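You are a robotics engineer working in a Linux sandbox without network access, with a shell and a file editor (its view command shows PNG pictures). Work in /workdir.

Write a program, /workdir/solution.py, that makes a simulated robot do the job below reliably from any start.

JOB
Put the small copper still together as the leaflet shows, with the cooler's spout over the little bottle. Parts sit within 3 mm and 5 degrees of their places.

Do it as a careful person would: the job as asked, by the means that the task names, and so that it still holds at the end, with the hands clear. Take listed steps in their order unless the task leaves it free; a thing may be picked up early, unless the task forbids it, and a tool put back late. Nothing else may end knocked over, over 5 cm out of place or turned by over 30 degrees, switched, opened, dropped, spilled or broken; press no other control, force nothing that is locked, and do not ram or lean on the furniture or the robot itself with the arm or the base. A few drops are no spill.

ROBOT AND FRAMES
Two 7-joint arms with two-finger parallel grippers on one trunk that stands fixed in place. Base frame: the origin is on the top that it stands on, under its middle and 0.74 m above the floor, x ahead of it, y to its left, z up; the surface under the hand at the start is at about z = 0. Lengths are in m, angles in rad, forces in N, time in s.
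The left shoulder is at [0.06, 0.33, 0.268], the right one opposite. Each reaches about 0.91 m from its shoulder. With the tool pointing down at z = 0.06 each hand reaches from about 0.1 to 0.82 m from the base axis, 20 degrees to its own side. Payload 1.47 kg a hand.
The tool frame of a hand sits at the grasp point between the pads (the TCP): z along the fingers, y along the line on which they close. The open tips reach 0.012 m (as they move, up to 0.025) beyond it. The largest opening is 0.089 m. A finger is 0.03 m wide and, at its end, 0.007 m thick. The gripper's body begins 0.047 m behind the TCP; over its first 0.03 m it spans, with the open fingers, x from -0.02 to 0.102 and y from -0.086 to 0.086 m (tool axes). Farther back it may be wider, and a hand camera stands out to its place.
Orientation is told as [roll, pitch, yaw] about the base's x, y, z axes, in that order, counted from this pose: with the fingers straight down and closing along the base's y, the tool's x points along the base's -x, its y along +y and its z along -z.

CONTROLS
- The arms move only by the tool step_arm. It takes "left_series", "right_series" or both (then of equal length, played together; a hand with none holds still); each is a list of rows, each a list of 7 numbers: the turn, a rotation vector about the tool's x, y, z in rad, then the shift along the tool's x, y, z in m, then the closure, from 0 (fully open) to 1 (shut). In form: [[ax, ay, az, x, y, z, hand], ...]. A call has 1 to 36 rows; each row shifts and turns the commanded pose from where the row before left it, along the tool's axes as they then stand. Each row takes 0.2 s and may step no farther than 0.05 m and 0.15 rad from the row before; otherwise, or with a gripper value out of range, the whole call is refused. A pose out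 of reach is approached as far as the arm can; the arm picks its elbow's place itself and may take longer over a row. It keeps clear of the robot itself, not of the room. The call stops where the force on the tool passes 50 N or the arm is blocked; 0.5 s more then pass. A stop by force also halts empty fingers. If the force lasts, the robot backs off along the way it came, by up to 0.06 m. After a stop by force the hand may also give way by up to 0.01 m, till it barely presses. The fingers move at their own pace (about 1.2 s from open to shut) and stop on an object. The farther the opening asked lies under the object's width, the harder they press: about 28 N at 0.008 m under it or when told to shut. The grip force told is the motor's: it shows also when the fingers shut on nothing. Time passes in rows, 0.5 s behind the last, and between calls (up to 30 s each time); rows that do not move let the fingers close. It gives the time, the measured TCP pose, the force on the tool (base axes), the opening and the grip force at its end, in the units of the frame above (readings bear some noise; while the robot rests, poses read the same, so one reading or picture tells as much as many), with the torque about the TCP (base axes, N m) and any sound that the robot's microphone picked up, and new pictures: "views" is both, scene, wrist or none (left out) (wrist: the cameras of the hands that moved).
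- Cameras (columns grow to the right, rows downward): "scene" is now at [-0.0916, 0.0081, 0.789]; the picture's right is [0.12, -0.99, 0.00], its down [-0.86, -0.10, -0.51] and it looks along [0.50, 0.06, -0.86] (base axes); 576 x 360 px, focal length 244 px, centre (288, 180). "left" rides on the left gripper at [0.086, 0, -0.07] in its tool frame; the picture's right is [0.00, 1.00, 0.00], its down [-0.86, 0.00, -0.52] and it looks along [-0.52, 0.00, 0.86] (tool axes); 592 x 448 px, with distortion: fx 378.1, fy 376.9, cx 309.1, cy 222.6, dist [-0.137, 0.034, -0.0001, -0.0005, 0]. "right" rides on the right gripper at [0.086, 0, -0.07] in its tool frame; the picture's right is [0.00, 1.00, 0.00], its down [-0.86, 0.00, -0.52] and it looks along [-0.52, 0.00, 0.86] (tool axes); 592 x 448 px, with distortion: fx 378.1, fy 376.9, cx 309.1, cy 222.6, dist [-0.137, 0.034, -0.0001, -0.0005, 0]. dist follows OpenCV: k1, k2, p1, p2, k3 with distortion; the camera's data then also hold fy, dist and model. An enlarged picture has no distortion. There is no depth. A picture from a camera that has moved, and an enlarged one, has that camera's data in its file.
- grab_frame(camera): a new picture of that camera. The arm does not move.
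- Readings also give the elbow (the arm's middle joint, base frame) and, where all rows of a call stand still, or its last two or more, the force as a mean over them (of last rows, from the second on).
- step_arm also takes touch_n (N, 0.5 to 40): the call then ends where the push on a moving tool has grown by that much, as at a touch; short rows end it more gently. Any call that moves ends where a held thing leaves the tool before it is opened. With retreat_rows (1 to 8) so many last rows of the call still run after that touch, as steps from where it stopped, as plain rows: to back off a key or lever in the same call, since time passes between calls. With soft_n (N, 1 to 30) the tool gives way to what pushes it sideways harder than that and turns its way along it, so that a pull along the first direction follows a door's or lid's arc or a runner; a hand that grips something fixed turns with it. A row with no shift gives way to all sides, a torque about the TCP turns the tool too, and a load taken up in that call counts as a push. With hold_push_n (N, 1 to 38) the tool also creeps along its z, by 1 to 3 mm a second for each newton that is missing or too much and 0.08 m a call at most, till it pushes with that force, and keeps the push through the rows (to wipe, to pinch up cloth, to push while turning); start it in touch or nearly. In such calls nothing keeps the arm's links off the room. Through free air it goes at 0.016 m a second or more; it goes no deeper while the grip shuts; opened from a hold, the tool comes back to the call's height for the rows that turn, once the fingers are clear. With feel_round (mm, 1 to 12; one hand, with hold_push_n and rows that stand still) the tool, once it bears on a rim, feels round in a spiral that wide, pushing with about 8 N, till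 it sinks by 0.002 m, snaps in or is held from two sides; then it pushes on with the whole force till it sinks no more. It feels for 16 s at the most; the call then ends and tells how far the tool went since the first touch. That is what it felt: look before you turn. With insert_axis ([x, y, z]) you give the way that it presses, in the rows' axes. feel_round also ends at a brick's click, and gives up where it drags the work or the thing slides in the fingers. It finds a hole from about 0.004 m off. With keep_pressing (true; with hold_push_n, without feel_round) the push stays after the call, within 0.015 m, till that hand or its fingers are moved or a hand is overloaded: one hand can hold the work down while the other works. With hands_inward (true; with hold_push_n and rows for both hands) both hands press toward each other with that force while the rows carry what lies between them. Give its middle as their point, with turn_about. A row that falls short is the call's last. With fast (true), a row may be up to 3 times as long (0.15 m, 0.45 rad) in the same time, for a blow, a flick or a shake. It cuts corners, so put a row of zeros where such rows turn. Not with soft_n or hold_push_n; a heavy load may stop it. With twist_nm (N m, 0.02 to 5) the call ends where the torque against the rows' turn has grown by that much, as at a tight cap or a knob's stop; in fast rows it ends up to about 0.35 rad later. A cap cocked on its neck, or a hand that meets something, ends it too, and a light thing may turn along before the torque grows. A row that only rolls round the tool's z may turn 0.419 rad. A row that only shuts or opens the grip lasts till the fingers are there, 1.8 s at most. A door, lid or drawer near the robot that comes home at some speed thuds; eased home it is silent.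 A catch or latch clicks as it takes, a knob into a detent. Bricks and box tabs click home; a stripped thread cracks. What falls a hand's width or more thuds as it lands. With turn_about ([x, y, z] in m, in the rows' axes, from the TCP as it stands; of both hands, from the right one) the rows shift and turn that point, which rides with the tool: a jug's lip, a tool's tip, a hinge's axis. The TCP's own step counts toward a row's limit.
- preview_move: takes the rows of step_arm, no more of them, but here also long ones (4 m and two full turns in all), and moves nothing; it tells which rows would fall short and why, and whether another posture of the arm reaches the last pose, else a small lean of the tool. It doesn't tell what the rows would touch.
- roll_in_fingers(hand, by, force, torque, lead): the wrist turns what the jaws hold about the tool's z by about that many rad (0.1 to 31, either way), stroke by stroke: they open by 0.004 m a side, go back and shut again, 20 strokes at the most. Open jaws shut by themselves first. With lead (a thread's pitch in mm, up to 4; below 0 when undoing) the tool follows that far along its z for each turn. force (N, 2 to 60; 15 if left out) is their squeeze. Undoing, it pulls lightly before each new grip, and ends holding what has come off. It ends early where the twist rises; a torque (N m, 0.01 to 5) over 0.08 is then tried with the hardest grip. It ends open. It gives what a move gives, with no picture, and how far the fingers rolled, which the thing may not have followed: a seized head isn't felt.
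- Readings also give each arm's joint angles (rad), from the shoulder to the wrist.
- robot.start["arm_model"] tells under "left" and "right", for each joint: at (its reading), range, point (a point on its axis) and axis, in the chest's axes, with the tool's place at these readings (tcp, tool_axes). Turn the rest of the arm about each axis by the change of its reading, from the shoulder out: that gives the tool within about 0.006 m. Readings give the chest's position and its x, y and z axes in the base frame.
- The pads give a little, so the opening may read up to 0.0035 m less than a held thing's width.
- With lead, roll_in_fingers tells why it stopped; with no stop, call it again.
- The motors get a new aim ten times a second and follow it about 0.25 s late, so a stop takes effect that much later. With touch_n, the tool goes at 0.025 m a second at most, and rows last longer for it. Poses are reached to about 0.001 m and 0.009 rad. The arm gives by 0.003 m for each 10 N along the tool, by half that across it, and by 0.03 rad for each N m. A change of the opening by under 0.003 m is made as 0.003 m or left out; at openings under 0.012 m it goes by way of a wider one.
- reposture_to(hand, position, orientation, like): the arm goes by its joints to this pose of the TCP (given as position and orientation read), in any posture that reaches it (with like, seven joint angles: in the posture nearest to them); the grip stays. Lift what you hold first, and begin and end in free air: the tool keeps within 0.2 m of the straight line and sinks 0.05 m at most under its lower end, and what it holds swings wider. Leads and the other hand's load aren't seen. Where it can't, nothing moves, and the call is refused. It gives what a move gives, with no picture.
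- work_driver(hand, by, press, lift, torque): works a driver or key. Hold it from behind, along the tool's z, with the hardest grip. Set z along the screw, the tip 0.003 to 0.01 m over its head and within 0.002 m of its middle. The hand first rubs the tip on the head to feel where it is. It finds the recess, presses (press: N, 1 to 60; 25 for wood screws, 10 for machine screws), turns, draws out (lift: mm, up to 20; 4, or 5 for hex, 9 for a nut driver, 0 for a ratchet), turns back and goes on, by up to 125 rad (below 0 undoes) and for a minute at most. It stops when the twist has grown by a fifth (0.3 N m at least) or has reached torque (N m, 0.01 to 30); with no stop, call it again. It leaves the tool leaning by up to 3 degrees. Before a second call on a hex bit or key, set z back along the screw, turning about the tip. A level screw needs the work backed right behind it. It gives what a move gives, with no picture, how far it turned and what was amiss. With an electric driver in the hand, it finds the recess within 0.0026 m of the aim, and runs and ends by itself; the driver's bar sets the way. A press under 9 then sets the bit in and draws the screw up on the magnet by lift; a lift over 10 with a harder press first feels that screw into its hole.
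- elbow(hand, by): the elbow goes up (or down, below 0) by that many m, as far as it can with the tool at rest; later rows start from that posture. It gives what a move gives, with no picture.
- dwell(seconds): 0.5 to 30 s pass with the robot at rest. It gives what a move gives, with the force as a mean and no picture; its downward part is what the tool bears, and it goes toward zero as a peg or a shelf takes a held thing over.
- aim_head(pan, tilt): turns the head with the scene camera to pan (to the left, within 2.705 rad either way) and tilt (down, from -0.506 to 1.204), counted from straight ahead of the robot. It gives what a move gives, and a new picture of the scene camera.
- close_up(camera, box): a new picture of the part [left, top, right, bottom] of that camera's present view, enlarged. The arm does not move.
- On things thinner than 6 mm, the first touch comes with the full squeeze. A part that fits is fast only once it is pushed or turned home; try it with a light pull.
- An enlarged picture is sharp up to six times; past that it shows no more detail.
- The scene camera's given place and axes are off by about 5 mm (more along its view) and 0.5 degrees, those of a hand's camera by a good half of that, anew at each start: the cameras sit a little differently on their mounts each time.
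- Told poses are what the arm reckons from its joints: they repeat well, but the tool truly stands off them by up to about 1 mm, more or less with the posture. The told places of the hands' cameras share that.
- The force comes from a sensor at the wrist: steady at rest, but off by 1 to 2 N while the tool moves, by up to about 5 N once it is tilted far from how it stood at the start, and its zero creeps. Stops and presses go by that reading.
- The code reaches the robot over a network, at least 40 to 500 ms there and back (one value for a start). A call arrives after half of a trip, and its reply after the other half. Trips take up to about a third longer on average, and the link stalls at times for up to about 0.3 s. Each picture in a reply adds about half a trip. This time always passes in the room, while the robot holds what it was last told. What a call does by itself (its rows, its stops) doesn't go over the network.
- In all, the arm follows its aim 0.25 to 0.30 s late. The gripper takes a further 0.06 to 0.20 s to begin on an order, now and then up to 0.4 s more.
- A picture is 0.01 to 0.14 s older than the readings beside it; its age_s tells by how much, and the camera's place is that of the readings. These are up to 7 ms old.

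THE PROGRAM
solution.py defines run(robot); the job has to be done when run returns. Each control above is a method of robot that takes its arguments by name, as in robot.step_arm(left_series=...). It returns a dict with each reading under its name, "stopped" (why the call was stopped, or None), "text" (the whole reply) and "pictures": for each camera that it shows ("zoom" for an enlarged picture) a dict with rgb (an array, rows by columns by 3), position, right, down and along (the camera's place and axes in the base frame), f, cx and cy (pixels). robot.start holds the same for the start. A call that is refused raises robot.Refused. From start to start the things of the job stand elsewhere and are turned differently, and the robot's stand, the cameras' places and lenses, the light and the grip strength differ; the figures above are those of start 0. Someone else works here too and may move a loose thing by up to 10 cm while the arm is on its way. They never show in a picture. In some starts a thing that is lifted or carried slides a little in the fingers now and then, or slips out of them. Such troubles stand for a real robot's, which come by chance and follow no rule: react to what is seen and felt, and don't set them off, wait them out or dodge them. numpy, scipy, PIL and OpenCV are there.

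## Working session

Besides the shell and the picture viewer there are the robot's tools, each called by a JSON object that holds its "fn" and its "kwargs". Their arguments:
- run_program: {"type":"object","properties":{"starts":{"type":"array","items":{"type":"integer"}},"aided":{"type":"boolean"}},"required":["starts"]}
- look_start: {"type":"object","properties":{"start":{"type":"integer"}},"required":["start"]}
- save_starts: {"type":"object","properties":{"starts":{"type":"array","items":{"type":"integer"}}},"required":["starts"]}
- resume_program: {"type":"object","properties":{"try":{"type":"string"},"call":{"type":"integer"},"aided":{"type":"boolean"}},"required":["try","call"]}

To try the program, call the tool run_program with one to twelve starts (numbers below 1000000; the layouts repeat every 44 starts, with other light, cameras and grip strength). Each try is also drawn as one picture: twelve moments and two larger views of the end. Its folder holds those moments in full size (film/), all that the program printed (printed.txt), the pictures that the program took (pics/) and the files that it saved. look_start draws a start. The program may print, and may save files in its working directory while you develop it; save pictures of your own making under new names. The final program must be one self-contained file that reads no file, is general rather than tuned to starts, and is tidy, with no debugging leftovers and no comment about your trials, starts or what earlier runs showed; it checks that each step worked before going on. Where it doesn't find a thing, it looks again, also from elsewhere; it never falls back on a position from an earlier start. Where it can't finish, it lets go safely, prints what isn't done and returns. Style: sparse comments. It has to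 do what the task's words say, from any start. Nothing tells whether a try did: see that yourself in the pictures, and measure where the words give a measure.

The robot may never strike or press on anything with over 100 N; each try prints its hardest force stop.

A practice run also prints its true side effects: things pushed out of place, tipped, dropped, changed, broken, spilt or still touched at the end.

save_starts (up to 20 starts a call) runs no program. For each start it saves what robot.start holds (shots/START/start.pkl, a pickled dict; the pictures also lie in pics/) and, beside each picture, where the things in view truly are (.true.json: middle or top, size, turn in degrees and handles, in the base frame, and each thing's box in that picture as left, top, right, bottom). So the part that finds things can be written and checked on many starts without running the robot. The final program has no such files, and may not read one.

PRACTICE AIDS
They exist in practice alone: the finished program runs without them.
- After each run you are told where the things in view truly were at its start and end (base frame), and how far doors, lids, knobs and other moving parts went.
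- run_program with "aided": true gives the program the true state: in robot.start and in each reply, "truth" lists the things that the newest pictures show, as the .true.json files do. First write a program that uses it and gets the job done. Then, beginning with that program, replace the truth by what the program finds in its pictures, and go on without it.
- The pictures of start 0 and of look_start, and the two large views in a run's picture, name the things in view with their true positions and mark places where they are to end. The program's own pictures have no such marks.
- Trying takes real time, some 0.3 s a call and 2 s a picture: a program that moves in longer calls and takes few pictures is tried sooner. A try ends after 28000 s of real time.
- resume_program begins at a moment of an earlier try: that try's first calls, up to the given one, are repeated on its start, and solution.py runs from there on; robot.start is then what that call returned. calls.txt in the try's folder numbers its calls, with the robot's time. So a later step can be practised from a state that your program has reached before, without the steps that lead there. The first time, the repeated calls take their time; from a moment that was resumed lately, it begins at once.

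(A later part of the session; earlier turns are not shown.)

{"fn": "run_program", "kwargs": {"starts": [68,70,71,72,73,74,76,78], "aided": true}}

```text
start 68: the program ran to its end; ended at 635 s after 300 calls; force stops 0; side effects: none; picture: runs/033_start68/film.png
truly, at the start (base frame, m): spirit burner middle [0.207, 0.247, 0.017], turned -90.0 degrees; fire drum middle [0.306, 0.441, 0.04], turned -26.0 degrees; copper boiler middle [0.512, 0.267, 0.048], turned 58.0 degrees; brass lavender column middle [0.394, 0.406, 0.038], turned 65.0 degrees; copper onion head middle [0.305, -0.055, 0.049], turned -90.0 degrees; little bottle middle [0.29, -0.13, 0.042], turned -90.0 degrees; copper cooler middle [0.313, -0.2, 0.06], turned -90.0 degrees; swan neck pipe middle [0.44, -0.135, 0.061], turned -90.0 degrees; still leaflet middle [0.608, -0.196, 0.133], turned -89.0 degrees; still stand middle [0.355, 0.115, 0.072], turned -90.0 degrees; still board middle [0.365, 0.115, 0.032], turned -90.0 degrees
truly, at the end (base frame, m): fire drum middle [0.36, 0.175, 0.052], turned -36.0 degrees; copper boiler middle [0.36, 0.174, 0.112], turned 94.0 degrees; brass lavender column middle [0.36, 0.174, 0.168], turned 63.0 degrees; copper onion head middle [0.36, 0.175, 0.219], turned -86.0 degrees; little bottle middle [0.318, 0.044, 0.054], turned -33.0 degrees; copper cooler middle [0.361, 0.045, 0.17], turned -90.0 degrees; swan neck pipe middle [0.369, 0.11, 0.251], turned -82.0 degrees
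truly, parts that move: fruit cabinet fifth third drawer slides from 0 (shut) to 296 (open) mm: 0 at the start, 0 to 0 on the way, 0 at the end; egg timer dial turns from 0 (shut) to 300 (open) degrees: 0 at the start, 0 to 0 on the way, 0 at the end
The still is assembled.

start 70: the program ran to its end; ended at 600 s after 281 calls; force stops 0; side effects: none; picture: runs/033_start70/film.png
truly, at the start (base frame, m): spirit burner middle [0.246, -0.001, 0.034], turned 109.0 degrees; fire drum middle [0.292, 0.303, 0.04], turned 151.0 degrees; copper boiler middle [0.348, 0.176, 0.054], turned -161.0 degrees; brass lavender column middle [0.245, 0.074, 0.038], turned -6.0 degrees; copper onion head middle [0.156, -0.212, 0.028], turned 92.0 degrees; little bottle middle [0.271, -0.281, 0.042], turned 105.0 degrees; copper cooler middle [0.313, -0.35, 0.06], turned -90.0 degrees; swan neck pipe middle [0.44, -0.285, 0.061], turned -90.0 degrees; still stand middle [0.355, -0.035, 0.072], turned -90.0 degrees; still board middle [0.365, -0.035, 0.032], turned -90.0 degrees; still leaflet middle [0.618, -0.304, 0.133], turned -91.0 degrees; egg timer dial middle [0.9, 0.188, 0.184], turned to 0.0 degrees (shut 0.0, open 300.0)
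truly, at the end (base frame, m): fire drum middle [0.36, 0.024, 0.052], turned -177.0 degrees; copper boiler middle [0.36, 0.024, 0.112], turned -157.0 degrees; brass lavender column middle [0.359, 0.024, 0.168], turned -9.0 degrees; copper onion head middle [0.359, 0.025, 0.219], turned 148.0 degrees; little bottle middle [0.318, -0.105, 0.054], turned -169.0 degrees; copper cooler middle [0.359, -0.105, 0.17], turned -90.0 degrees; swan neck pipe middle [0.367, -0.04, 0.251], turned -82.0 degrees
truly, parts that move: egg timer dial turns from 0 (shut) to 300 (open) degrees: 0 at the start, 0 to 0 on the way, 0 at the end
The still is assembled.

start 71: the program ran to its end; ended at 603 s after 271 calls; force stops 0; side effects: none; picture: runs/033_start71/film.png
truly, at the start (base frame, m): spirit burner middle [0.469, 0.206, 0.034], turned -149.0 degrees; fire drum middle [0.241, 0.438, 0.04], turned -93.0 degrees; copper boiler middle [0.474, 0.3, 0.054], turned 91.0 degrees; brass lavender column middle [0.275, 0.287, 0.038], turned -47.0 degrees; copper onion head middle [0.155, -0.019, 0.024], turned -58.0 degrees; little bottle middle [0.242, -0.092, 0.042], turned -72.0 degrees; copper cooler middle [0.305, -0.221, 0.06], turned -67.0 degrees; swan neck pipe middle [0.44, -0.135, 0.061], turned -90.0 degrees; still leaflet middle [0.632, -0.156, 0.133], turned -89.0 degrees; still stand middle [0.355, 0.115, 0.072], turned -90.0 degrees; still board middle [0.365, 0.115, 0.032], turned -90.0 degrees
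truly, at the end (base frame, m): spirit burner middle [0.361, 0.175, 0.04], turned -155.0 degrees; fire drum middle [0.36, 0.174, 0.052], turned -91.0 degrees; copper boiler middle [0.361, 0.175, 0.112], turned 97.0 degrees; brass lavender column middle [0.36, 0.174, 0.168], turned 0.0 degrees; copper onion head middle [0.36, 0.174, 0.219], turned -90.0 degrees; little bottle middle [0.32, 0.045, 0.054], turned -74.0 degrees; copper cooler middle [0.36, 0.045, 0.17], turned -90.0 degrees; swan neck pipe middle [0.369, 0.109, 0.251], turned -83.0 degrees
truly, parts that move: fruit cabinet fifth third drawer slides from 0 (shut) to 296 (open) mm: 0 at the start, 0 to 0 on the way, 0 at the end; egg timer dial turns from 0 (shut) to 300 (open) degrees: 0 at the start, 0 to 0 on the way, 0 at the end
The still is assembled.

start 72: the program ran to its end; ended at 624 s after 272 calls; force stops 0; side effects: none; picture: runs/033_start72/film.png
truly, at the start (base frame, m): spirit burner middle [0.25, 0.156, 0.034], turned -31.0 degrees; fire drum middle [0.261, 0.454, 0.04], turned 85.0 degrees; copper boiler middle [0.42, 0.305, 0.054], turned -90.0 degrees; brass lavender column middle [0.445, 0.444, 0.038], turned 60.0 degrees; copper onion head middle [0.147, 0.054, 0.024], turned -31.0 degrees; little bottle middle [0.194, -0.149, 0.03], turned -62.0 degrees; copper cooler middle [0.313, -0.2, 0.06], turned -90.0 degrees; swan neck pipe middle [0.44, -0.135, 0.061], turned -90.0 degrees; still stand middle [0.355, 0.115, 0.072], turned -90.0 degrees; still leaflet middle [0.623, -0.126, 0.133], turned -92.0 degrees; still board middle [0.365, 0.115, 0.032], turned -90.0 degrees
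truly, at the end (base frame, m): fire drum middle [0.361, 0.175, 0.052], turned 75.0 degrees; copper boiler middle [0.361, 0.174, 0.112], turned -85.0 degrees; brass lavender column middle [0.36, 0.175, 0.168], turned 55.0 degrees; copper onion head middle [0.361, 0.175, 0.219], turned 104.0 degrees; little bottle middle [0.32, 0.045, 0.054], turned -63.0 degrees; copper cooler middle [0.361, 0.045, 0.17], turned -89.0 degrees; swan neck pipe middle [0.369, 0.109, 0.251], turned -83.0 degrees
truly, parts that move: fruit cabinet fifth third drawer slides from 0 (shut) to 296 (open) mm: 0 at the start, 0 to 0 on the way, 0 at the end
The still is assembled.

start 73: the program ran to its end; ended at 582 s after 241 calls; force stops 0; side effects: none; picture: runs/033_start73/film.png
truly, at the start (base frame, m): spirit burner middle [0.254, 0.079, 0.034], turned 159.0 degrees; fire drum middle [0.262, 0.301, 0.04], turned -109.0 degrees; copper boiler middle [0.489, 0.172, 0.054], turned 119.0 degrees; brass lavender column middle [0.275, 0.19, 0.038], turned 45.0 degrees; copper onion head middle [0.273, -0.216, 0.049], turned 12.0 degrees; little bottle middle [0.278, -0.287, 0.042], turned -58.0 degrees; copper cooler middle [0.313, -0.35, 0.06], turned -90.0 degrees; swan neck pipe middle [0.44, -0.285, 0.061], turned -90.0 degrees; still stand middle [0.355, -0.035, 0.072], turned -90.0 degrees; still board middle [0.365, -0.035, 0.032], turned -90.0 degrees; still leaflet middle [0.607, -0.26, 0.133], turned -90.0 degrees
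truly, at the end (base frame, m): spirit burner middle [0.359, 0.026, 0.04], turned 159.0 degrees; fire drum middle [0.36, 0.025, 0.052], turned -113.0 degrees; copper boiler middle [0.361, 0.025, 0.112], turned 120.0 degrees; brass lavender column middle [0.361, 0.025, 0.168], turned 51.0 degrees; copper onion head middle [0.361, 0.025, 0.219], turned 7.0 degrees; little bottle middle [0.319, -0.105, 0.054], turned -32.0 degrees; copper cooler middle [0.36, -0.105, 0.17], turned -90.0 degrees; swan neck pipe middle [0.37, -0.04, 0.251], turned -83.0 degrees
truly, parts that move: fruit cabinet fifth third drawer slides from 0 (shut) to 296 (open) mm: 0 at the start, 0 to 0 on the way, 0 at the end
The still is assembled.

start 74: the program ran to its end; ended at 614 s after 245 calls; force stops 0; side effects: none; picture: runs/033_start74/film.png
truly, at the start (base frame, m): spirit burner middle [0.257, -0.036, 0.034], turned -116.0 degrees; fire drum middle [0.225, 0.307, 0.036], turned -125.0 degrees; copper boiler middle [0.417, 0.304, 0.054], turned -108.0 degrees; brass lavender column middle [0.475, 0.083, 0.038], turned -107.0 degrees; copper onion head middle [0.305, -0.155, 0.049], turned -90.0 degrees; little bottle middle [0.268, -0.232, 0.042], turned -90.0 degrees; copper cooler middle [0.313, -0.3, 0.06], turned -90.0 degrees; swan neck pipe middle [0.44, -0.235, 0.061], turned -90.0 degrees; still stand middle [0.355, 0.015, 0.072], turned -90.0 degrees; still leaflet middle [0.632, -0.296, 0.133], turned -91.0 degrees; still board middle [0.365, 0.015, 0.032], turned -90.0 degrees
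truly, at the end (base frame, m): spirit burner middle [0.36, 0.075, 0.04], turned -124.0 degrees; fire drum middle [0.36, 0.075, 0.052], turned 89.0 degrees; copper boiler middle [0.36, 0.075, 0.112], turned -114.0 degrees; brass lavender column middle [0.361, 0.075, 0.168], turned -110.0 degrees; copper onion head middle [0.36, 0.075, 0.219], turned -90.0 degrees; little bottle middle [0.319, -0.056, 0.054], turned -70.0 degrees; copper cooler middle [0.36, -0.055, 0.17], turned -90.0 degrees; swan neck pipe middle [0.368, 0.01, 0.251], turned -82.0 degrees
truly, parts that move: fruit cabinet fifth third drawer slides from 0 (shut) to 296 (open) mm: 0 at the start, 0 to 0 on the way, 0 at the end
The still is assembled.

start 76: the program ran to its end; ended at 675 s after 279 calls; force stops 0; side effects: none; picture: runs/033_start76/film.png
truly, at the start (base frame, m): spirit burner middle [0.25, 0.311, 0.034], turned -10.0 degrees; copper boiler middle [0.514, 0.375, 0.048], turned 162.0 degrees; brass lavender column middle [0.394, 0.4, 0.038], turned -156.0 degrees; copper onion head middle [0.244, 0.102, 0.049], turned -85.0 degrees; little bottle middle [0.294, -0.098, 0.042], turned -84.0 degrees; copper cooler middle [0.314, -0.211, 0.06], turned -107.0 degrees; swan neck pipe middle [0.44, -0.135, 0.061], turned -90.0 degrees; still leaflet middle [0.621, -0.181, 0.133], turned -92.0 degrees; still stand middle [0.355, 0.115, 0.072], turned -90.0 degrees; still board middle [0.365, 0.115, 0.032], turned -90.0 degrees
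truly, at the end (base frame, m): fire drum middle [0.36, 0.175, 0.052], turned -73.0 degrees; copper boiler middle [0.361, 0.174, 0.112], turned -163.0 degrees; brass lavender column middle [0.36, 0.174, 0.168], turned -159.0 degrees; copper onion head middle [0.361, 0.174, 0.219], turned -83.0 degrees; little bottle middle [0.319, 0.044, 0.054], turned -90.0 degrees; copper cooler middle [0.361, 0.045, 0.17], turned -90.0 degrees; swan neck pipe middle [0.369, 0.11, 0.251], turned -83.0 degrees
truly, parts that move: fruit cabinet fifth third drawer slides from 0 (shut) to 296 (open) mm: 0 at the start, 0 to 0 on the way, 0 at the end; egg timer dial turns from 0 (shut) to 300 (open) degrees: 0 at the start, 0 to 0 on the way, 0 at the end
The still is assembled.

start 78: the program ran to its end; ended at 875 s after 369 calls; force stops 0; side effects: none; picture: runs/033_start78/film.png
truly, at the start (base frame, m): spirit burner middle [0.336, 0.235, 0.034], turned -163.0 degrees; fire drum middle [0.254, 0.349, 0.04], turned 119.0 degrees; copper boiler middle [0.477, 0.212, 0.054], turned 67.0 degrees; brass lavender column middle [0.476, 0.334, 0.038], turned -72.0 degrees; copper onion head middle [0.323, -0.287, 0.049], turned -178.0 degrees; little bottle middle [0.193, -0.21, 0.014], turned 90.0 degrees; copper cooler middle [0.166, -0.008, 0.024], turned -95.0 degrees; swan neck pipe middle [0.44, -0.235, 0.061], turned -90.0 degrees; still stand middle [0.355, 0.015, 0.072], turned -90.0 degrees; still leaflet middle [0.612, -0.319, 0.133], turned -90.0 degrees; still board middle [0.365, 0.015, 0.032], turned -90.0 degrees
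truly, at the end (base frame, m): spirit burner middle [0.36, 0.075, 0.04], turned -168.0 degrees; fire drum middle [0.361, 0.076, 0.052], turned 137.0 degrees; copper boiler middle [0.361, 0.075, 0.112], turned 74.0 degrees; brass lavender column middle [0.361, 0.074, 0.168], turned -77.0 degrees; copper onion head middle [0.36, 0.074, 0.219], turned 95.0 degrees; little bottle middle [0.318, -0.055, 0.054], turned -100.0 degrees; copper cooler middle [0.361, -0.054, 0.17], turned -91.0 degrees; swan neck pipe middle [0.369, 0.01, 0.251], turned -83.0 degrees
truly, parts that move: fruit cabinet fifth third drawer slides from 0 (shut) to 296 (open) mm: 0 at the start, 0 to 0 on the way, 0 at the end; egg timer dial turns from 0 (shut) to 300 (open) degrees: 0 at the start, 0 to 0 on the way, 0 at the end
The still is assembled.
```

```bash
cd /workdir && for s in 68 70 71 72 73 74 76 78; do echo "== $s"; grep -E "REPOST|TRAVEL|STOP|NOTE|STAGING|False|lost|NOT|None|MISFITS|lower (inf|[0-9][0-9])|MOVED|GONE" runs/033_start$s/log.txt | grep -v TOUCH | cut -c1-200; done
```

```text
== 68
 589  24 PLAN burner 320s l w35 c10.2 pick (222 242 38) lean 21 to -49 cam 4 place (441 510 37) lean 15 to -45 cam -45 STAGING burner
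 711  48 PLAN burner 28s l w35 c4.8 pick (426 531 33) lean 60 to 135 cam -46 place (407 509 33) lean 30 to -60 cam -60 STAGING burner
1399 243 MISFITS 0.15 0.37 0.29 0.30 0.22 0.38 0.41 0.16
== 70
 695 109 PLAN head 29s l w58 c7.1 pick (160 -208 41) lean 23 to 137 cam -174 place (315 231 43) lean 75 to 60 cam -120 STAGING head
 738 119   TRAVEL FAILED left (315 231 98) lean 75 to 60 cam -120 [-1.2  1.   1.6  2.9 -1.3  0.3 -1. ]
1173 225 MISFITS 0.28 0.67 0.49 0.26 0.27 0.21 0.26 0.31
== 71
 881 105 PLAN head 213s l w58 c9.8 pick (172 -25 41) lean 6 to -61 cam -16 place (415 393 48) lean 30 to 90 cam 90 STAGING head
1265 219 MISFITS 0.39 0.27 0.54 0.37 0.44 0.30 0.18 0.27
== 72
 894 107 PLAN head 208s r w58 c9.9 pick (150 56 37) lean 10 to 60 cam 178 place (316 -87 52) lean 30 to -45 cam 135 STAGING head
1271 220 MISFITS 0.18 0.60 0.39 0.20 0.40 0.35 0.44 0.34
== 73
1097 193 MISFITS 0.35 0.20 0.37 0.40 0.47 0.11 0.14 0.52
== 74
1120 196 MISFITS 0.16 0.48 0.29 0.39 0.15 0.23 0.03 0.38
== 76
1203 218 MISFITS 0.35 0.08 0.48 0.51 0.28 0.17 0.42 0.16
== 78
 430  26 stock pipe 0.51 GONE | undone 8
 618  68 stock STAND MOVED 0.62 12.5 pipe 0.87 cool 0.94 bott 1.08 head 1.06 colu 1.09 boil 0.93 drum 1.26 burn 1.15 | undone 7
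 711  87 PUT drum False misfit 0.86 [1.8 1.9 0. ] mm [ 0.  -0.  14.9] deg
 754  95 MISFITS 0.00 0.63 63.37 104.32 134.07 67.69 82.66 105.82
 911 126 stock STAND 0.63 0.5 pipe 0.87 cool 0.93 bott 1.07 head 1.06 colu 1.09 boil -0.02 GONE drum 1.26 | undone 6
1166 188 PLAN bottle 37s l w28 c6.5 pick (194 -205 34) lean 22 to 141 cam -176 place (401 290 41) lean 75 to 90 cam -90 STAGING bottle
1542 286 MISFITS 0.00 0.63 0.51 0.48 0.30 0.14 0.33 0.10
```

```bash
cd /workdir && grep -vE "^\s*[0-9]+ +[0-9]+ {4,}" runs/033_start78/log.txt | cut -c1-230 | head -70; sed -n 1,200p runs/033_start70/log.txt | grep -n -B12 -A14 "TRAVEL FAILED" | cut -c1-220
```

```text
 109  26 calibrate True 9 (355.8 15.2 -0.0) tilt 0.0 to 0 [0. 0. 0.] mm [0. 0. 0.] deg left [-0.9  1.4  1.5] mm [-0.3 -0.  -0.2] deg right [ 4.3 -0.1 -3.5] mm [-0.2 -0.1 -0.3] deg scene [  0.5   2.2 -10.7] mm [ 0.3 -0.1  0.4] deg 
 117  26 search ['bottle', 'drum', 'boiler', 'column', 'cooler', 'head', 'burner', 'pipe'] views [0, 1, 2, 3, 4, 5, 6, 7, 8]
 429  26   found bottle (224.3 -209.3 15.2) tilt 92.1 to -179 score 0.89  |err [1.3 0.4 0.1] tilt 90 yaw 90.0
 429  26   found drum (254.8 349.6 12.0) tilt 0.0 to 103 score 1.03  |err [ 0.8  0.6 -0.4] tilt 0 yaw 119.0
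 429  26   found boiler (478.2 212.5 12.0) tilt 0.0 to 25 score 0.78  |err [ 1.2  0.5 -0.2] tilt 0 yaw 67.0
 429  26   found column (477.3 334.6 12.0) tilt 0.0 to -31 score 0.84  |err [1.3 0.6 0. ] tilt 0 yaw -72.0
 430  26   found cooler (216.2 5.4 27.6) tilt 91.4 to 175 score 0.74  |err [1.  1.3 0.2] tilt 90 yaw -95.0
 430  26   found head (323.5 -287.3 12.0) tilt 0.0 to 13 score 0.84  |err [ 0.5 -0.3 -0. ] tilt 0 yaw -178.0
 430  26   found burner (336.8 235.3 12.0) tilt 0.0 to 41 score 0.85  |err [ 0.8  0.3 -0.3] tilt 0 yaw -163.0
 430  26   found pipe (440.8 -234.3 102.1) tilt 91.2 to 90 score 0.64  |err [ 0.8 -0.1  1.6] tilt 0 yaw -90.0
 430  26 stock pipe 0.51 GONE | undone 8
 460  26 PLAN burner 30s l w10 c2.3 pick (337 235 64) lean 0 to 41 cam 31 place (360 75 70) lean 0 to -180 cam 30
 470  29   refine #9 burner sup 0.49 0.19 (336.9 235.3 12.0) tilt 0.0 to 37 moved [ 0.1 -0.1  0. ] mm [ 0. -0.  0.] deg  |err [ 0.9  0.3 -0.3] tilt 0 yaw -163.0
 492  37   gauge #10 burner sup 0.39 in tool [ 0.5  0.4 -0.2] mm [-0.5 -0.6  0. ] deg  |err [1.1 1.  1.7] tilt 1 yaw -166.0
 492  37   seat [0.6 0.7 0. ] mm [0. 0. 0.] deg
 505  40   lower 1.0 [0.3 0.5 1. ] mm [ 0.  -0.1  0. ] deg F [-0.1 -0.3  0.5]
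 520  45   refine #12 burner sup 0.73 0.25 (360.4 75.2 18.0) tilt 0.0 to -5 moved [-0.9 -1.  -1. ] mm [-0.   0.1  0. ] deg  |err [ 0.4  0.2 -0.3] tilt 0 yaw -168.0
 520  45 PUT burner True misfit 0.04 [-0.   0.1  0. ] mm [-0.  0.  0.] deg
 614  68 calibrate True 9 (355.9 15.2 0.2) tilt 0.0 to 0 [-0.1 -0.  -0.2] mm [0. 0. 0.] deg left [-1.   1.5  1.4] mm [-0.3  0.  -0.2] deg right [ 4.3  0.1 -3.5] mm [-0.2 -0.2 -0.3] deg scene [-2.9  4.6 -5.6] mm [ 0.4 -0.7  0.5] de
 618  68 stock STAND MOVED 0.62 12.5 pipe 0.87 cool 0.94 bott 1.08 head 1.06 colu 1.09 boil 0.93 drum 1.26 burn 1.15 | undone 7
 637  68 PLAN drum 19s l w58 c2.0 pick (260 352 58) lean 15 to 26 cam 26 place (364 79 70) lean 15 to 45 cam 45
 647  71   refine #24 drum sup 0.79 0.66 (255.2 349.6 12.0) tilt 0.0 to -174 moved [0.4 0.1 0. ] mm [0. 0. 0.] deg  |err [ 1.2  0.6 -0.4] tilt 0 yaw 119.0
 678  79   gauge #25 drum sup 0.61 in tool [-0.4  0.4 -0.2] mm [ 0.   0.3 -0. ] deg  |err [ 0.9  1.1 -0.4] tilt 1 yaw 137.0
 678  79   seat [0.6 1.3 0. ] mm [0. 0. 0.] deg
 694  82   lower -0.4 [ 1.1  0.7 -0.4] mm [-0.  -0.1 -0.1] deg F [-0.4 -0.2  0.4]
 711  87   refine #27 drum sup 0.75 0.48 (362.3 77.0 24.2) tilt 0.0 to 161 moved [ 0.1 -0.1  0.4] mm [0.  0.1 0. ] deg  |err [ 1.3  1.  -0.2] tilt 0 yaw 137.0
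 711  87 PUT drum False misfit 0.86 [1.8 1.9 0. ] mm [ 0.  -0.  14.9] deg
 714  88 stock STAND 0.62 0.5 pipe 0.87 cool 0.92 bott 1.07 head 1.06 colu 1.08 boil 0.93 drum 1.26 | undone 7
 714  88 INSPECT
 754  95   refine #30 drum sup 0.54 0.58 0.56 (362.1 76.1 24.2) tilt 0.0 to -144 moved [-0.2 -0.9  0. ] mm [0. 0. 0.] deg  |err [ 1.1  0.1 -0.2] tilt 0 yaw 137.0
 754  95 MISFITS 0.00 0.63 63.37 104.32 134.07 67.69 82.66 105.82
 762  95 PLAN boiler 7s l w53 c0.8 pick (478 213 95) lean 0 to 25 cam -149 place (360 75 153) lean 0 to -180 cam -150
 772  98   refine #33 boiler sup 0.48 0.48 (477.4 212.7 12.0) tilt 0.0 to -33 moved [-0.9  0.2  0. ] mm [0. 0. 0.] deg  |err [ 0.4  0.7 -0.2] tilt 0 yaw 67.0
 895 126 search ['boiler'] views [34, 35, 36, 37, 38, 39, 40, 41, 42]
 911 126   found boiler (401.6 226.8 12.0) tilt 0.0 to 163 score 0.95  |err [ 0.6  0.8 -0.2] tilt 0 yaw 67.0
 911 126 stock STAND 0.63 0.5 pipe 0.87 cool 0.93 bott 1.07 head 1.06 colu 1.09 boil -0.02 GONE drum 1.26 | undone 6
 921 126 PLAN boiler 10s l w53 c0.9 pick (402 227 95) lean 0 to 163 cam 38 place (360 75 153) lean 0 to -180 cam 45
 929 129   refine #43 boiler sup 0.55 0.55 (401.5 226.3 12.0) tilt 0.0 to -12 moved [-0.1 -0.5  0. ] mm [ 0.  0. -0.] deg  |err [ 0.5  0.3 -0.2] tilt 0 yaw 67.0
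 954 137   gauge #44 boiler sup 0.56 in tool [-1.5  0.5 -0.2] mm [ 0.4 -0.3 -0. ] deg  |err [0.9 0.9 0.8] tilt 1 yaw 74.0
 954 137   seat [0.8 0.4 0. ] mm [0. 0. 0.] deg
 966 140   lower 0.3 [ 0.4 -0.2  0.3] mm [ 0.1 -0.1  0. ] deg F [ 0.  -0.1 -2. ]
 980 145   refine #46 boiler sup 0.61 0.57 (361.8 75.4 70.2) tilt 0.0 to 152 moved [-0.2 -0.2 -0.3] mm [-0.1  0.1  0. ] deg  |err [0.8 0.4 0. ] tilt 0 yaw 74.0
 980 145 PUT boiler True misfit 0.43 [1.3 0.3 0. ] mm [ 0. -0.  0.] deg
 982 146 stock STAND 0.61 0.5 pipe 0.87 cool 0.91 bott 1.10 head 1.06 colu 1.09 boil 1.09 | undone 5
 986 146 PLAN column 5s l w53 c0.7 pick (477 335 57) lean 0 to -31 cam 20 place (360 75 187) lean 0 to -180 cam 15
 994 149   refine #49 column sup 0.56 0.52 (476.8 334.6 12.0) tilt 0.0 to 58 moved [-0.5 -0.   0. ] mm [-0.  0.  0.] deg  |err [0.8 0.6 0. ] tilt 0 yaw -72.0
1018 157   gauge #50 column sup 0.48 in tool [-0.3  0.5  0.3] mm [-0.5 -0.5 -0. ] deg  |err [0.2 0.9 0. ] tilt 0 yaw -78.0
1018 157   seat [0.4 0.  0. ] mm [0. 0. 0.] deg
1030 160   lower -0.3 [ 0.8 -0.5 -0.3] mm [-0.  -0.1  0.1] deg F [-0.1  0.   0.3]
1044 166   refine #52 column sup 0.55 0.47 (362.2 74.9 142.2) tilt 0.0 to 32 moved [0.5 0.2 0.3] mm [0.  0.1 0. ] deg  |err [1.2 0.9 0.2] tilt 0 yaw -77.0
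1044 166 PUT column True misfit 0.58 [ 1.7 -0.2  0. ] mm [ 0.  -0.   0.1] deg
1046 167 stock STAND 0.61 0.5 pipe 0.87 cool 0.92 bott 1.09 head 1.06 colu 0.92 | undone 4
1059 167 PLAN head 13s r w18 c2.1 pick (329 -289 93) lean 15 to -16 cam 164 place (359 70 263) lean 15 to -105 cam 75
1066 170   refine #55 head sup 0.53 0.49 (323.1 -287.2 12.0) tilt 0.0 to -38 moved [-0.4  0.1  0. ] mm [0. 0. 0.] deg  |err [ 0.1 -0.2 -0. ] tilt 0 yaw -178.0
1096 178   gauge #56 head sup 0.44 in tool [1.7 0.3 1.5] mm [-0.1  0.5 -0. ] deg  |err [-0.   0.1 -0.2] tilt 1 yaw 95.0
1096 178   seat [ 0.4 -0.3  0. ] mm [0. 0. 0.] deg
1112 181   lower -0.5 [ 0.  -0.5 -0.5] mm [ 0.2 -0.1 -0.4] deg F [-0.8 -0.3 -0.2]
1127 187   refine #58 head sup 0.61 0.47 (361.0 74.5 182.5) tilt 0.0 to -92 moved [-0.1 -0.1  0.4] mm [-0.2  0.1 -0. ] deg  |err [1.  0.5 0.5] tilt 0 yaw 95.0
1127 187 PUT head True misfit 0.26 [ 0.5 -0.6  0. ] mm [ -0.    0.  -90.4] deg
1129 188 stock STAND 0.61 0.5 pipe 0.87 cool 0.92 bott 1.09 head 0.74 | undone 3
1166 188 PLAN bottle 37s l w28 c6.5 pick (194 -205 34) lean 22 to 141 cam -176 place (401 290 41) lean 75 to 90 cam -90 STAGING bottle
1175 191   refine #61 bottle sup 0.77 0.70 (222.8 -208.9 14.0) tilt 89.7 to 180 moved [-1.4  0.4 -1.2] mm [ 0.   2.4 -0.9] deg  |err [-0.2  1.3  0.2] tilt 90 yaw 90.0
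1226 202   gauge #62 bottle sup 0.48 in tool [ 0.8 -0.5 -0.2] mm [-0.  -0.2 -0.1] deg  |err [0.5 1.1 1.2] tilt 0 yaw 140.0
1257 212   refine #64 bottle sup 0.48 0.56 (401.7 269.8 12.0) tilt 0.0 to -64 moved [ 0.5  0.1 -0.6] mm [0.1 0.1 0. ] deg  |err [ 0.7  0.8 -0. ] tilt 0 yaw 140.0
1257 212 PUT bottle True misfit 111.72 [ 82.1 324.7 -12.2] mm [ 0.  -0.  59.8] deg
1259 213 stock STAND 0.61 0.5 pipe 0.86 cool 0.91 bott 0.87 head 0.72 | undone 3
1269 213 PLAN bottle 10s l w28 c1.6 pick (404 272 59) lean 15 to 45 cam 45 place (317 -54 72) lean 15 to 165 cam 165
1277 216   refine #67 bottle sup 0.61 0.53 (401.9 269.9 12.0) tilt 0.0 to -77 moved [0.2 0.  0. ] mm [0. 0. 0.] deg  |err [ 0.9  0.9 -0. ] tilt 0 yaw 140.0
1317 226   gauge #68 bottle sup 0.53 in tool [-0.6 -0.3 -1.2] mm [ 0.3 -0.4 -0.1] deg  |err [ 0.3  1.2 -0.2] tilt 0 yaw -100.0
1318 226   seat [-0.9  0.6  0. ] mm [0. 0. 0.] deg
119- 664 108 PUT column True misfit 0.27 [ 0.1 -0.8  0. ] mm [  0.    0.  -14.8] deg
120- 666 109 stock STAND 0.60 0.4 pipe 0.90 cool 0.95 bott 1.16 head 0.99 colu 0.86 | undone 4
121- 695 109 PLAN head 29s l w58 c7.1 pick (160 -208 41) lean 23 to 137 cam -174 place (315 231 43) lean 75 to 60 cam -120 STAGING head
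122- 697 110     grip l 66 ->66.0 F [ 0.   0.2 -0.4]
123- 704 111     go l 30  (139 -188 110) lean 23 to 137 cam -174 off [-1.3  0.1 -0.9] mm [0.1 0.2 0.1] deg F [ 0.   0.4 -0.3] w66.0 
124- 705 112   refine #33 head sup 0.49 0.30 (191.3 -210.3 28.9) tilt 89.9 to -178 moved [-0.5  0.4  0. ] mm [-0.   1.  -0.2] deg  |err [-1.7  0.7  0.9] tilt 90 yaw 92.0
125- 707 113     grip l 78 ->78.0 F [ 0.2  0.3 -0.3]
126- 708 114     go l 1  (143 -190 101) lean 22 to 135 cam -174 off [0.1 0.  0. ] mm [ 0.1 -0.3 -0.2] deg F [-0.1  0.3 -0.4] w78.0 
127- 711 115     go l 2 {'touch_n': 5} (160 -207 41) lean 22 to 135 cam -174 off [0.5 0.2 0.1] mm [ 0.1  0.2 -0.2] deg F [ 0.2  0.4 -0.4] w78.0 
128- 714 116     grip l 0 ->58.0 F [ 0.2  0.4 -0.2]
129- 715 117     go l 1  (160 -207 72) lean 22 to 134 cam -174 off [-1.1  1.  -1.1] mm [-0.2 -0.   0.1] deg F [ 0.1  0.7 -1.2] w58.0 
130- 738 119     go l 84  (315 231 98) lean 75 to 60 cam -120 off [-105.2 -209.9   16.7] mm [ 15.  -50.5  -7.8] deg F [ 0.   0.4 -1. ] w58.0 SHORT
131: 738 119   TRAVEL FAILED left (315 231 98) lean 75 to 60 cam -120 [-1.2  1.   1.6  2.9 -1.3  0.3 -1. ]
132- 739 119     preview refused l at (225 51 115) lean 46 to 76 cam -155 of 12 left hand would fall short: row ..9 (row 3: the arm would meet the robot's body; short by 0.034 m and 0.14 rad; another posture of the arm r
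133- 740 119     preview refused l at (200 55 115) lean 45 to 77 cam -156 of 14 left hand would fall short: row ..8 (row 3: the arm would meet the robot's body; short by 0.035 m and 0.105 rad; another posture of the arm 
134- 740 119     preview refused l at (227 55 115) lean 45 to 77 cam -156 of 14 left hand would fall short: row ..7 (row 3: the arm would meet the robot's body; short by 0.017 m and 0.052 rad; another posture of the arm 
135- 759 121     ELBOW miss 36 room 60 [ 52.9 622.1 213.1] [-1.8  1.7  1.3  2.4 -0.5  1.4 -1.6]
136- 759 121     go l 52  (315 231 98) lean 75 to 60 cam -120 off [-0.1  0.2 -0. ] mm [-0.1  0.1  0.2] deg F [ 0.1  0.4 -1.2] w58.0 
137- 766 123   gauge #34 head sup 0.63 in tool [0.4 0.1 0.3] mm [-0.  -0.5 -0.1] deg  |err [-1.   0.5  1.3] tilt 0 yaw 149.0
138- 768 124     go l 1 {'touch_n': 5} (315 231 98) lean 75 to 60 cam -120 off [-0.5 -0.4  0.2] mm [-0.1 -0.1 -0.2] deg F [ 0.3  0.4 -1.3] w58.0 
139- 769 125     grip l 0 ->58.0 F [ 0.3  0.4 -1.4]
140- 789 127       STOP step_arm stopped in row 2 (left hand): TOUCH
141- 789 127     go l 66 {'touch_n': 4} (315 231 0) lean 76 to 60 cam -121 off [ 0.2 -0.9 45. ] mm [0. 0. 0.] deg F [ 0.2  0.5 -1. ] w58.0 SHORT
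142- 791 128     grip l 78 ->77.6 F [ 0.2  0.5 -0.3]
143- 797 129     go l 2 {'touch_n': 12} (352 294 64) lean 76 to 60 cam -121 off [-0.7  0.   0.1] mm [-0.  -0.  -0.1] deg F [ 0.3  0.8 -0.5] w77.6 
144- 809 131     go l 20  (280 550 400) lean 0 to -180 cam -94 off [-0.9 -0.6 -0.6] mm [ 0.1 -0.1  0.2] deg F [ 0.1  0.3 -0.4] w77.6 
145- 809 131     reposture left [-2.1  1.2  2.5  1.9 -0.8  2.2 -1.4]
```

```bash
cd /workdir && cat dev/state.py; cat src/f_rig.py; sed -n 1,40p src/g_world.py; ls dev
```

```text
import sys; sys.path.insert(0,'dev')
from see import *
import time
class Fake:
    class Refused(Exception): pass
    def __init__(s,start): s.start=start
    def preview_move(s,**k): return dict(text='every row is in reach')
def job_at(r,n):
    D=views_of(r); d=D[n]; st=int(r.split(':')[1])%44
    start=pickle.load(open('/workdir/shots/%d/start.pkl'%(st if st<40 else 0),'rb'))
    job=Job(Fake(start)); job.rig.state.update(d['s']); job.rig.mount.update(D[-1]['mount'])
    w=job.world; w.stand=d['stand']; w.board=d.get('board',d['stand']); w.poses={BY[k]:v for k,v in d['poses'].items()}; w.find_leaflet(D[0]['view'])
    for h,a in job.rig.arms.items():
        if apart(job.rig.tool(h),PARKING[h])[0]<.02: job.rig.state[h+'_joint angles']=a.solve(PARKING[h][None],HOME,10)[0][0]
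    return job,D


# ---------------------------------------------------------------- the robot

HANDS = {"left": 1, "right": -1}
CAMERA_IN_TOOL = frame((0.086, 0, -0.07), np.array([[0, 1, 0], [-0.8561, 0, -0.5168], [-0.5168, 0, 0.8561]]).T)


def glide(a, b, roll=0.0, bow=(0, 0, 0), pitch=0.04):
    """Tool poses from a to b, in steps that make a row each. roll adds whole turns, bow bends the line."""
    tilt = rotvec(swing(a[:3, 2], b[:3, 2]))
    roll += rotvec((rot(tilt) @ a[:3, :3]).T @ b[:3, :3])[2]
    line = b[:3, 3] - a[:3, 3]
    pace = np.linalg.norm(line + np.outer([np.pi, -np.pi], bow), axis=1).max()
    count = 1 + int(max(pace / pitch, np.linalg.norm([*tilt, roll]) / 0.135))
    share = np.arange(1, count + 1)[:, None] / count
    return frame(a[:3, 3] + share * line + np.sin(np.pi * share) * bow,
                 rot(share * tilt) @ a[:3, :3] @ rot(share * roll * UP))


def halved(path):
    """The path with a pose put in between every two."""
    steps = inverse(path[:-1]) @ path[1:]
    between = path[:-1] @ frame(steps[:, :3, 3] / 2, rot(rotvec(steps[:, :3, :3]) / 2))
    return np.insert(path, np.arange(1, len(path)), between, axis=0)


def upright_tool(yaw, pitch=0.0):
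    return Rotation.from_euler("xyz", [0, pitch, yaw]).as_matrix() @ DOWNWARD


def looking_at(spot, distance, yaw, pitch):
    axes = upright_tool(yaw, pitch)
    return frame(spot - axes @ apply(CAMERA_IN_TOOL, distance * UP), axes)


class Rig:
    def __init__(self, robot):
        self.robot, self.state = robot, dict(robot.start)
        self.arms = {hand: Arm(robot.start, hand) for hand in HANDS}
        self.closure = dict.fromkeys(HANDS, 0.0)
        self.mount = {camera: (np.zeros(3), np.eye(4)) for camera in (*HANDS, "scene")}

    def call(self, control, **arguments):
        reply = getattr(self.robot, control)(**arguments)
        self.state.update(reply)
        return reply

    def tool(self, hand):
        return shifted(tool_pose(self.state, hand), self.mount[hand][0])

    def joints(self, hand):
        return np.array(self.state[hand + "_joint angles"])

    def width(self, hand):
        return max(0.0, round(self.state[hand + "_grip_width"], 4))

    def force(self, hand):
        return np.array(self.state[hand + "_wrist_force"])

    def arm_shape(self, hand):
        return Shape(Balls(self.arms[hand].balls(self.joints(hand)))), np.eye(4)

    def rows(self, hand, path):
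        steps = inverse(np.array([self.tool(hand), *path[:-1]])) @ path
        return np.column_stack([rotvec(steps[:, :3, :3]), steps[:, :3, 3], [self.closure[hand]] * len(path)]).tolist()

    def allows(self, hand, path):
        rows = self.rows(hand, path[np.unique(np.linspace(0, len(path) - 1, 36).astype(int))])
        try:
            return "every row is in reach" in self.robot.preview_move(**{hand + "_series": rows})["text"]
        except self.robot.Refused:
            return False

    def follow(self, hand, path, **guard):
        """Moves the tool through poses and tells whether it got to the last one."""
        for first in range(0, len(path), 36):
            piece = path[first:first + 36]
            stopped = self.call("step_arm", **{hand + "_series": self.rows(hand, piece)}, **guard)["stopped"]
            gap, angle = apart(self.tool(hand), piece[-1])
            if stopped or gap > 0.012 or angle > 0.06:
                return False
        return True

    def slide(self, hand, goal, pitch=0.04, **guard):
        return self.follow(hand, glide(self.tool(hand), goal, pitch=pitch), **guard)

    def sink(self, hand, start, depth):
        """Lowers the tool gently along the plumb line from a pose, and tells whether it touched something."""
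        return not self.follow(hand, glide(start, shifted(start, -depth * UP), pitch=1.5 * MM), touch_n=4)

    def reposture(self, hand, goal):
        self.call("reposture_to", hand=hand, position=goal[:3, 3].tolist(), like=HOME.tolist(),
                  orientation=Rotation.from_matrix(goal[:3, :3] @ DOWNWARD).as_euler("xyz").tolist())

    def grip(self, hand, opening):
        self.closure[hand] = float(np.clip(1 - opening / FULL_OPENING, 0, 1))
        self.call("step_arm", **{hand + "_series": [[0.0] * 6 + [self.closure[hand]]]})

    def look(self, camera, zoom=1.0, toward=(0, 0)):
        """A view through a camera, enlarged about a direction given as the slopes right and down from its axis."""
        whole = self.robot.start["pictures"][camera]
        size = np.array(whole["rgb"].shape[1::-1])
        reach = size / (2 * zoom)
        middle = np.clip([whole["cx"], whole["cy"]] + whole["f"] * np.array(toward), reach, size - reach)
        box = np.rint([*middle - reach, *middle + reach]).astype(int).tolist()
        picture = self.call("close_up", camera=camera, box=box)["pictures"]["zoom"]
        masks = [(gripper(self.width(hand), 1), self.tool(hand)) for hand in HANDS]
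        masks += [(CAMERA, self.tool(hand)) for hand in HANDS if hand != camera]
        return View(camera, picture, self.mount, masks + [*map(self.arm_shape, HANDS), ROBOT[0]])


# ---------------------------------------------------------------- what is where

def carried(poses, balls):
    centres = apply(poses, balls[:, :3])
    return np.concatenate([centres, np.broadcast_to(balls[:, 3:], centres.shape[:-1] + (1,))], -1)


def clearance(balls, things, cap=0.03):
    """The least gap between each set of balls and the things, up to a cap."""
    gaps = np.full(balls.shape[:-1], cap)
    if not gaps.size:
        return np.zeros(balls.shape[:-2])
    centres, radii = balls[..., :3], balls[..., 3]
    box = lattice(*np.array([centres.reshape(-1, 3).min(0), centres.reshape(-1, 3).max(0)]).T).reshape(-1, 3)
    for shape, pose in things:
        back, reach = inverse(pose), cap + radii.max()
        corners = apply(back, box)
        solids = [s for s in shape.solids if np.all(corners.min(0) < s.bounds[1] + reach)
                  and np.all(corners.max(0) > s.bounds[0] - reach)]
        local = apply(back, centres) if solids else None
        for solid in solids:
            beyond = np.maximum(solid.bounds[0] - local, local - solid.bounds[1])
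            near = np.maximum(np.maximum(beyond[..., 0], beyond[..., 1]), beyond[..., 2]) - radii < gaps
            gaps[near] = np.minimum(gaps[near], solid.distance(local[near]) - radii[near])
    return gaps.min(-1)


def best_placing(view, probes, xs, ys, yaws):
    """The pose on the table at which the probes (points, map, weight) collect the most, and how much."""
    spots, best = lattice(xs, ys, [0]).reshape(-1, 3), (None, -np.inf)
    for yaw in yaws:
        poses, score = shifted(spin(yaw), spots), 0
        for points, values, weight in probes:
            pixels = np.clip(view.project(apply(poses, points)) + 1.5, 0, view.size + 1).astype(int)
            score += weight * np.pad(values * view.clear, 1)[pixels[..., 1], pixels[..., 0]].mean(1)
        if score.max() > best[1]:
            best = poses[score.argmax()], score.max()
    return best
base0.py
build.sh
cal3.py
cal4.py
calib.py
chk.py
collect.py
colours.py
drops.py
ed.py
exp_head.py
find1.py
gam.py
gev.py
gexp.py
grips.py
gsel.py
gset.py
gshow.py
lf.sh
lg.sh
ls.sh
matches.py
meas.py
mem.py
mont.py
obs.py
plan1.py
plan2.py
plan3.py
plan4.py
plan5.py
plan6.py
plan7.py
plan8.py
prep.py
ref2.py
refine.py
refparts.py
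resume.txt
see.py
see2.py
sol.py
srch.py
state.py
t1.py
tg.py
tracing.py
tstand.py
views.py
world0.py
world1.py
yaw1.py
yaw2.py
```

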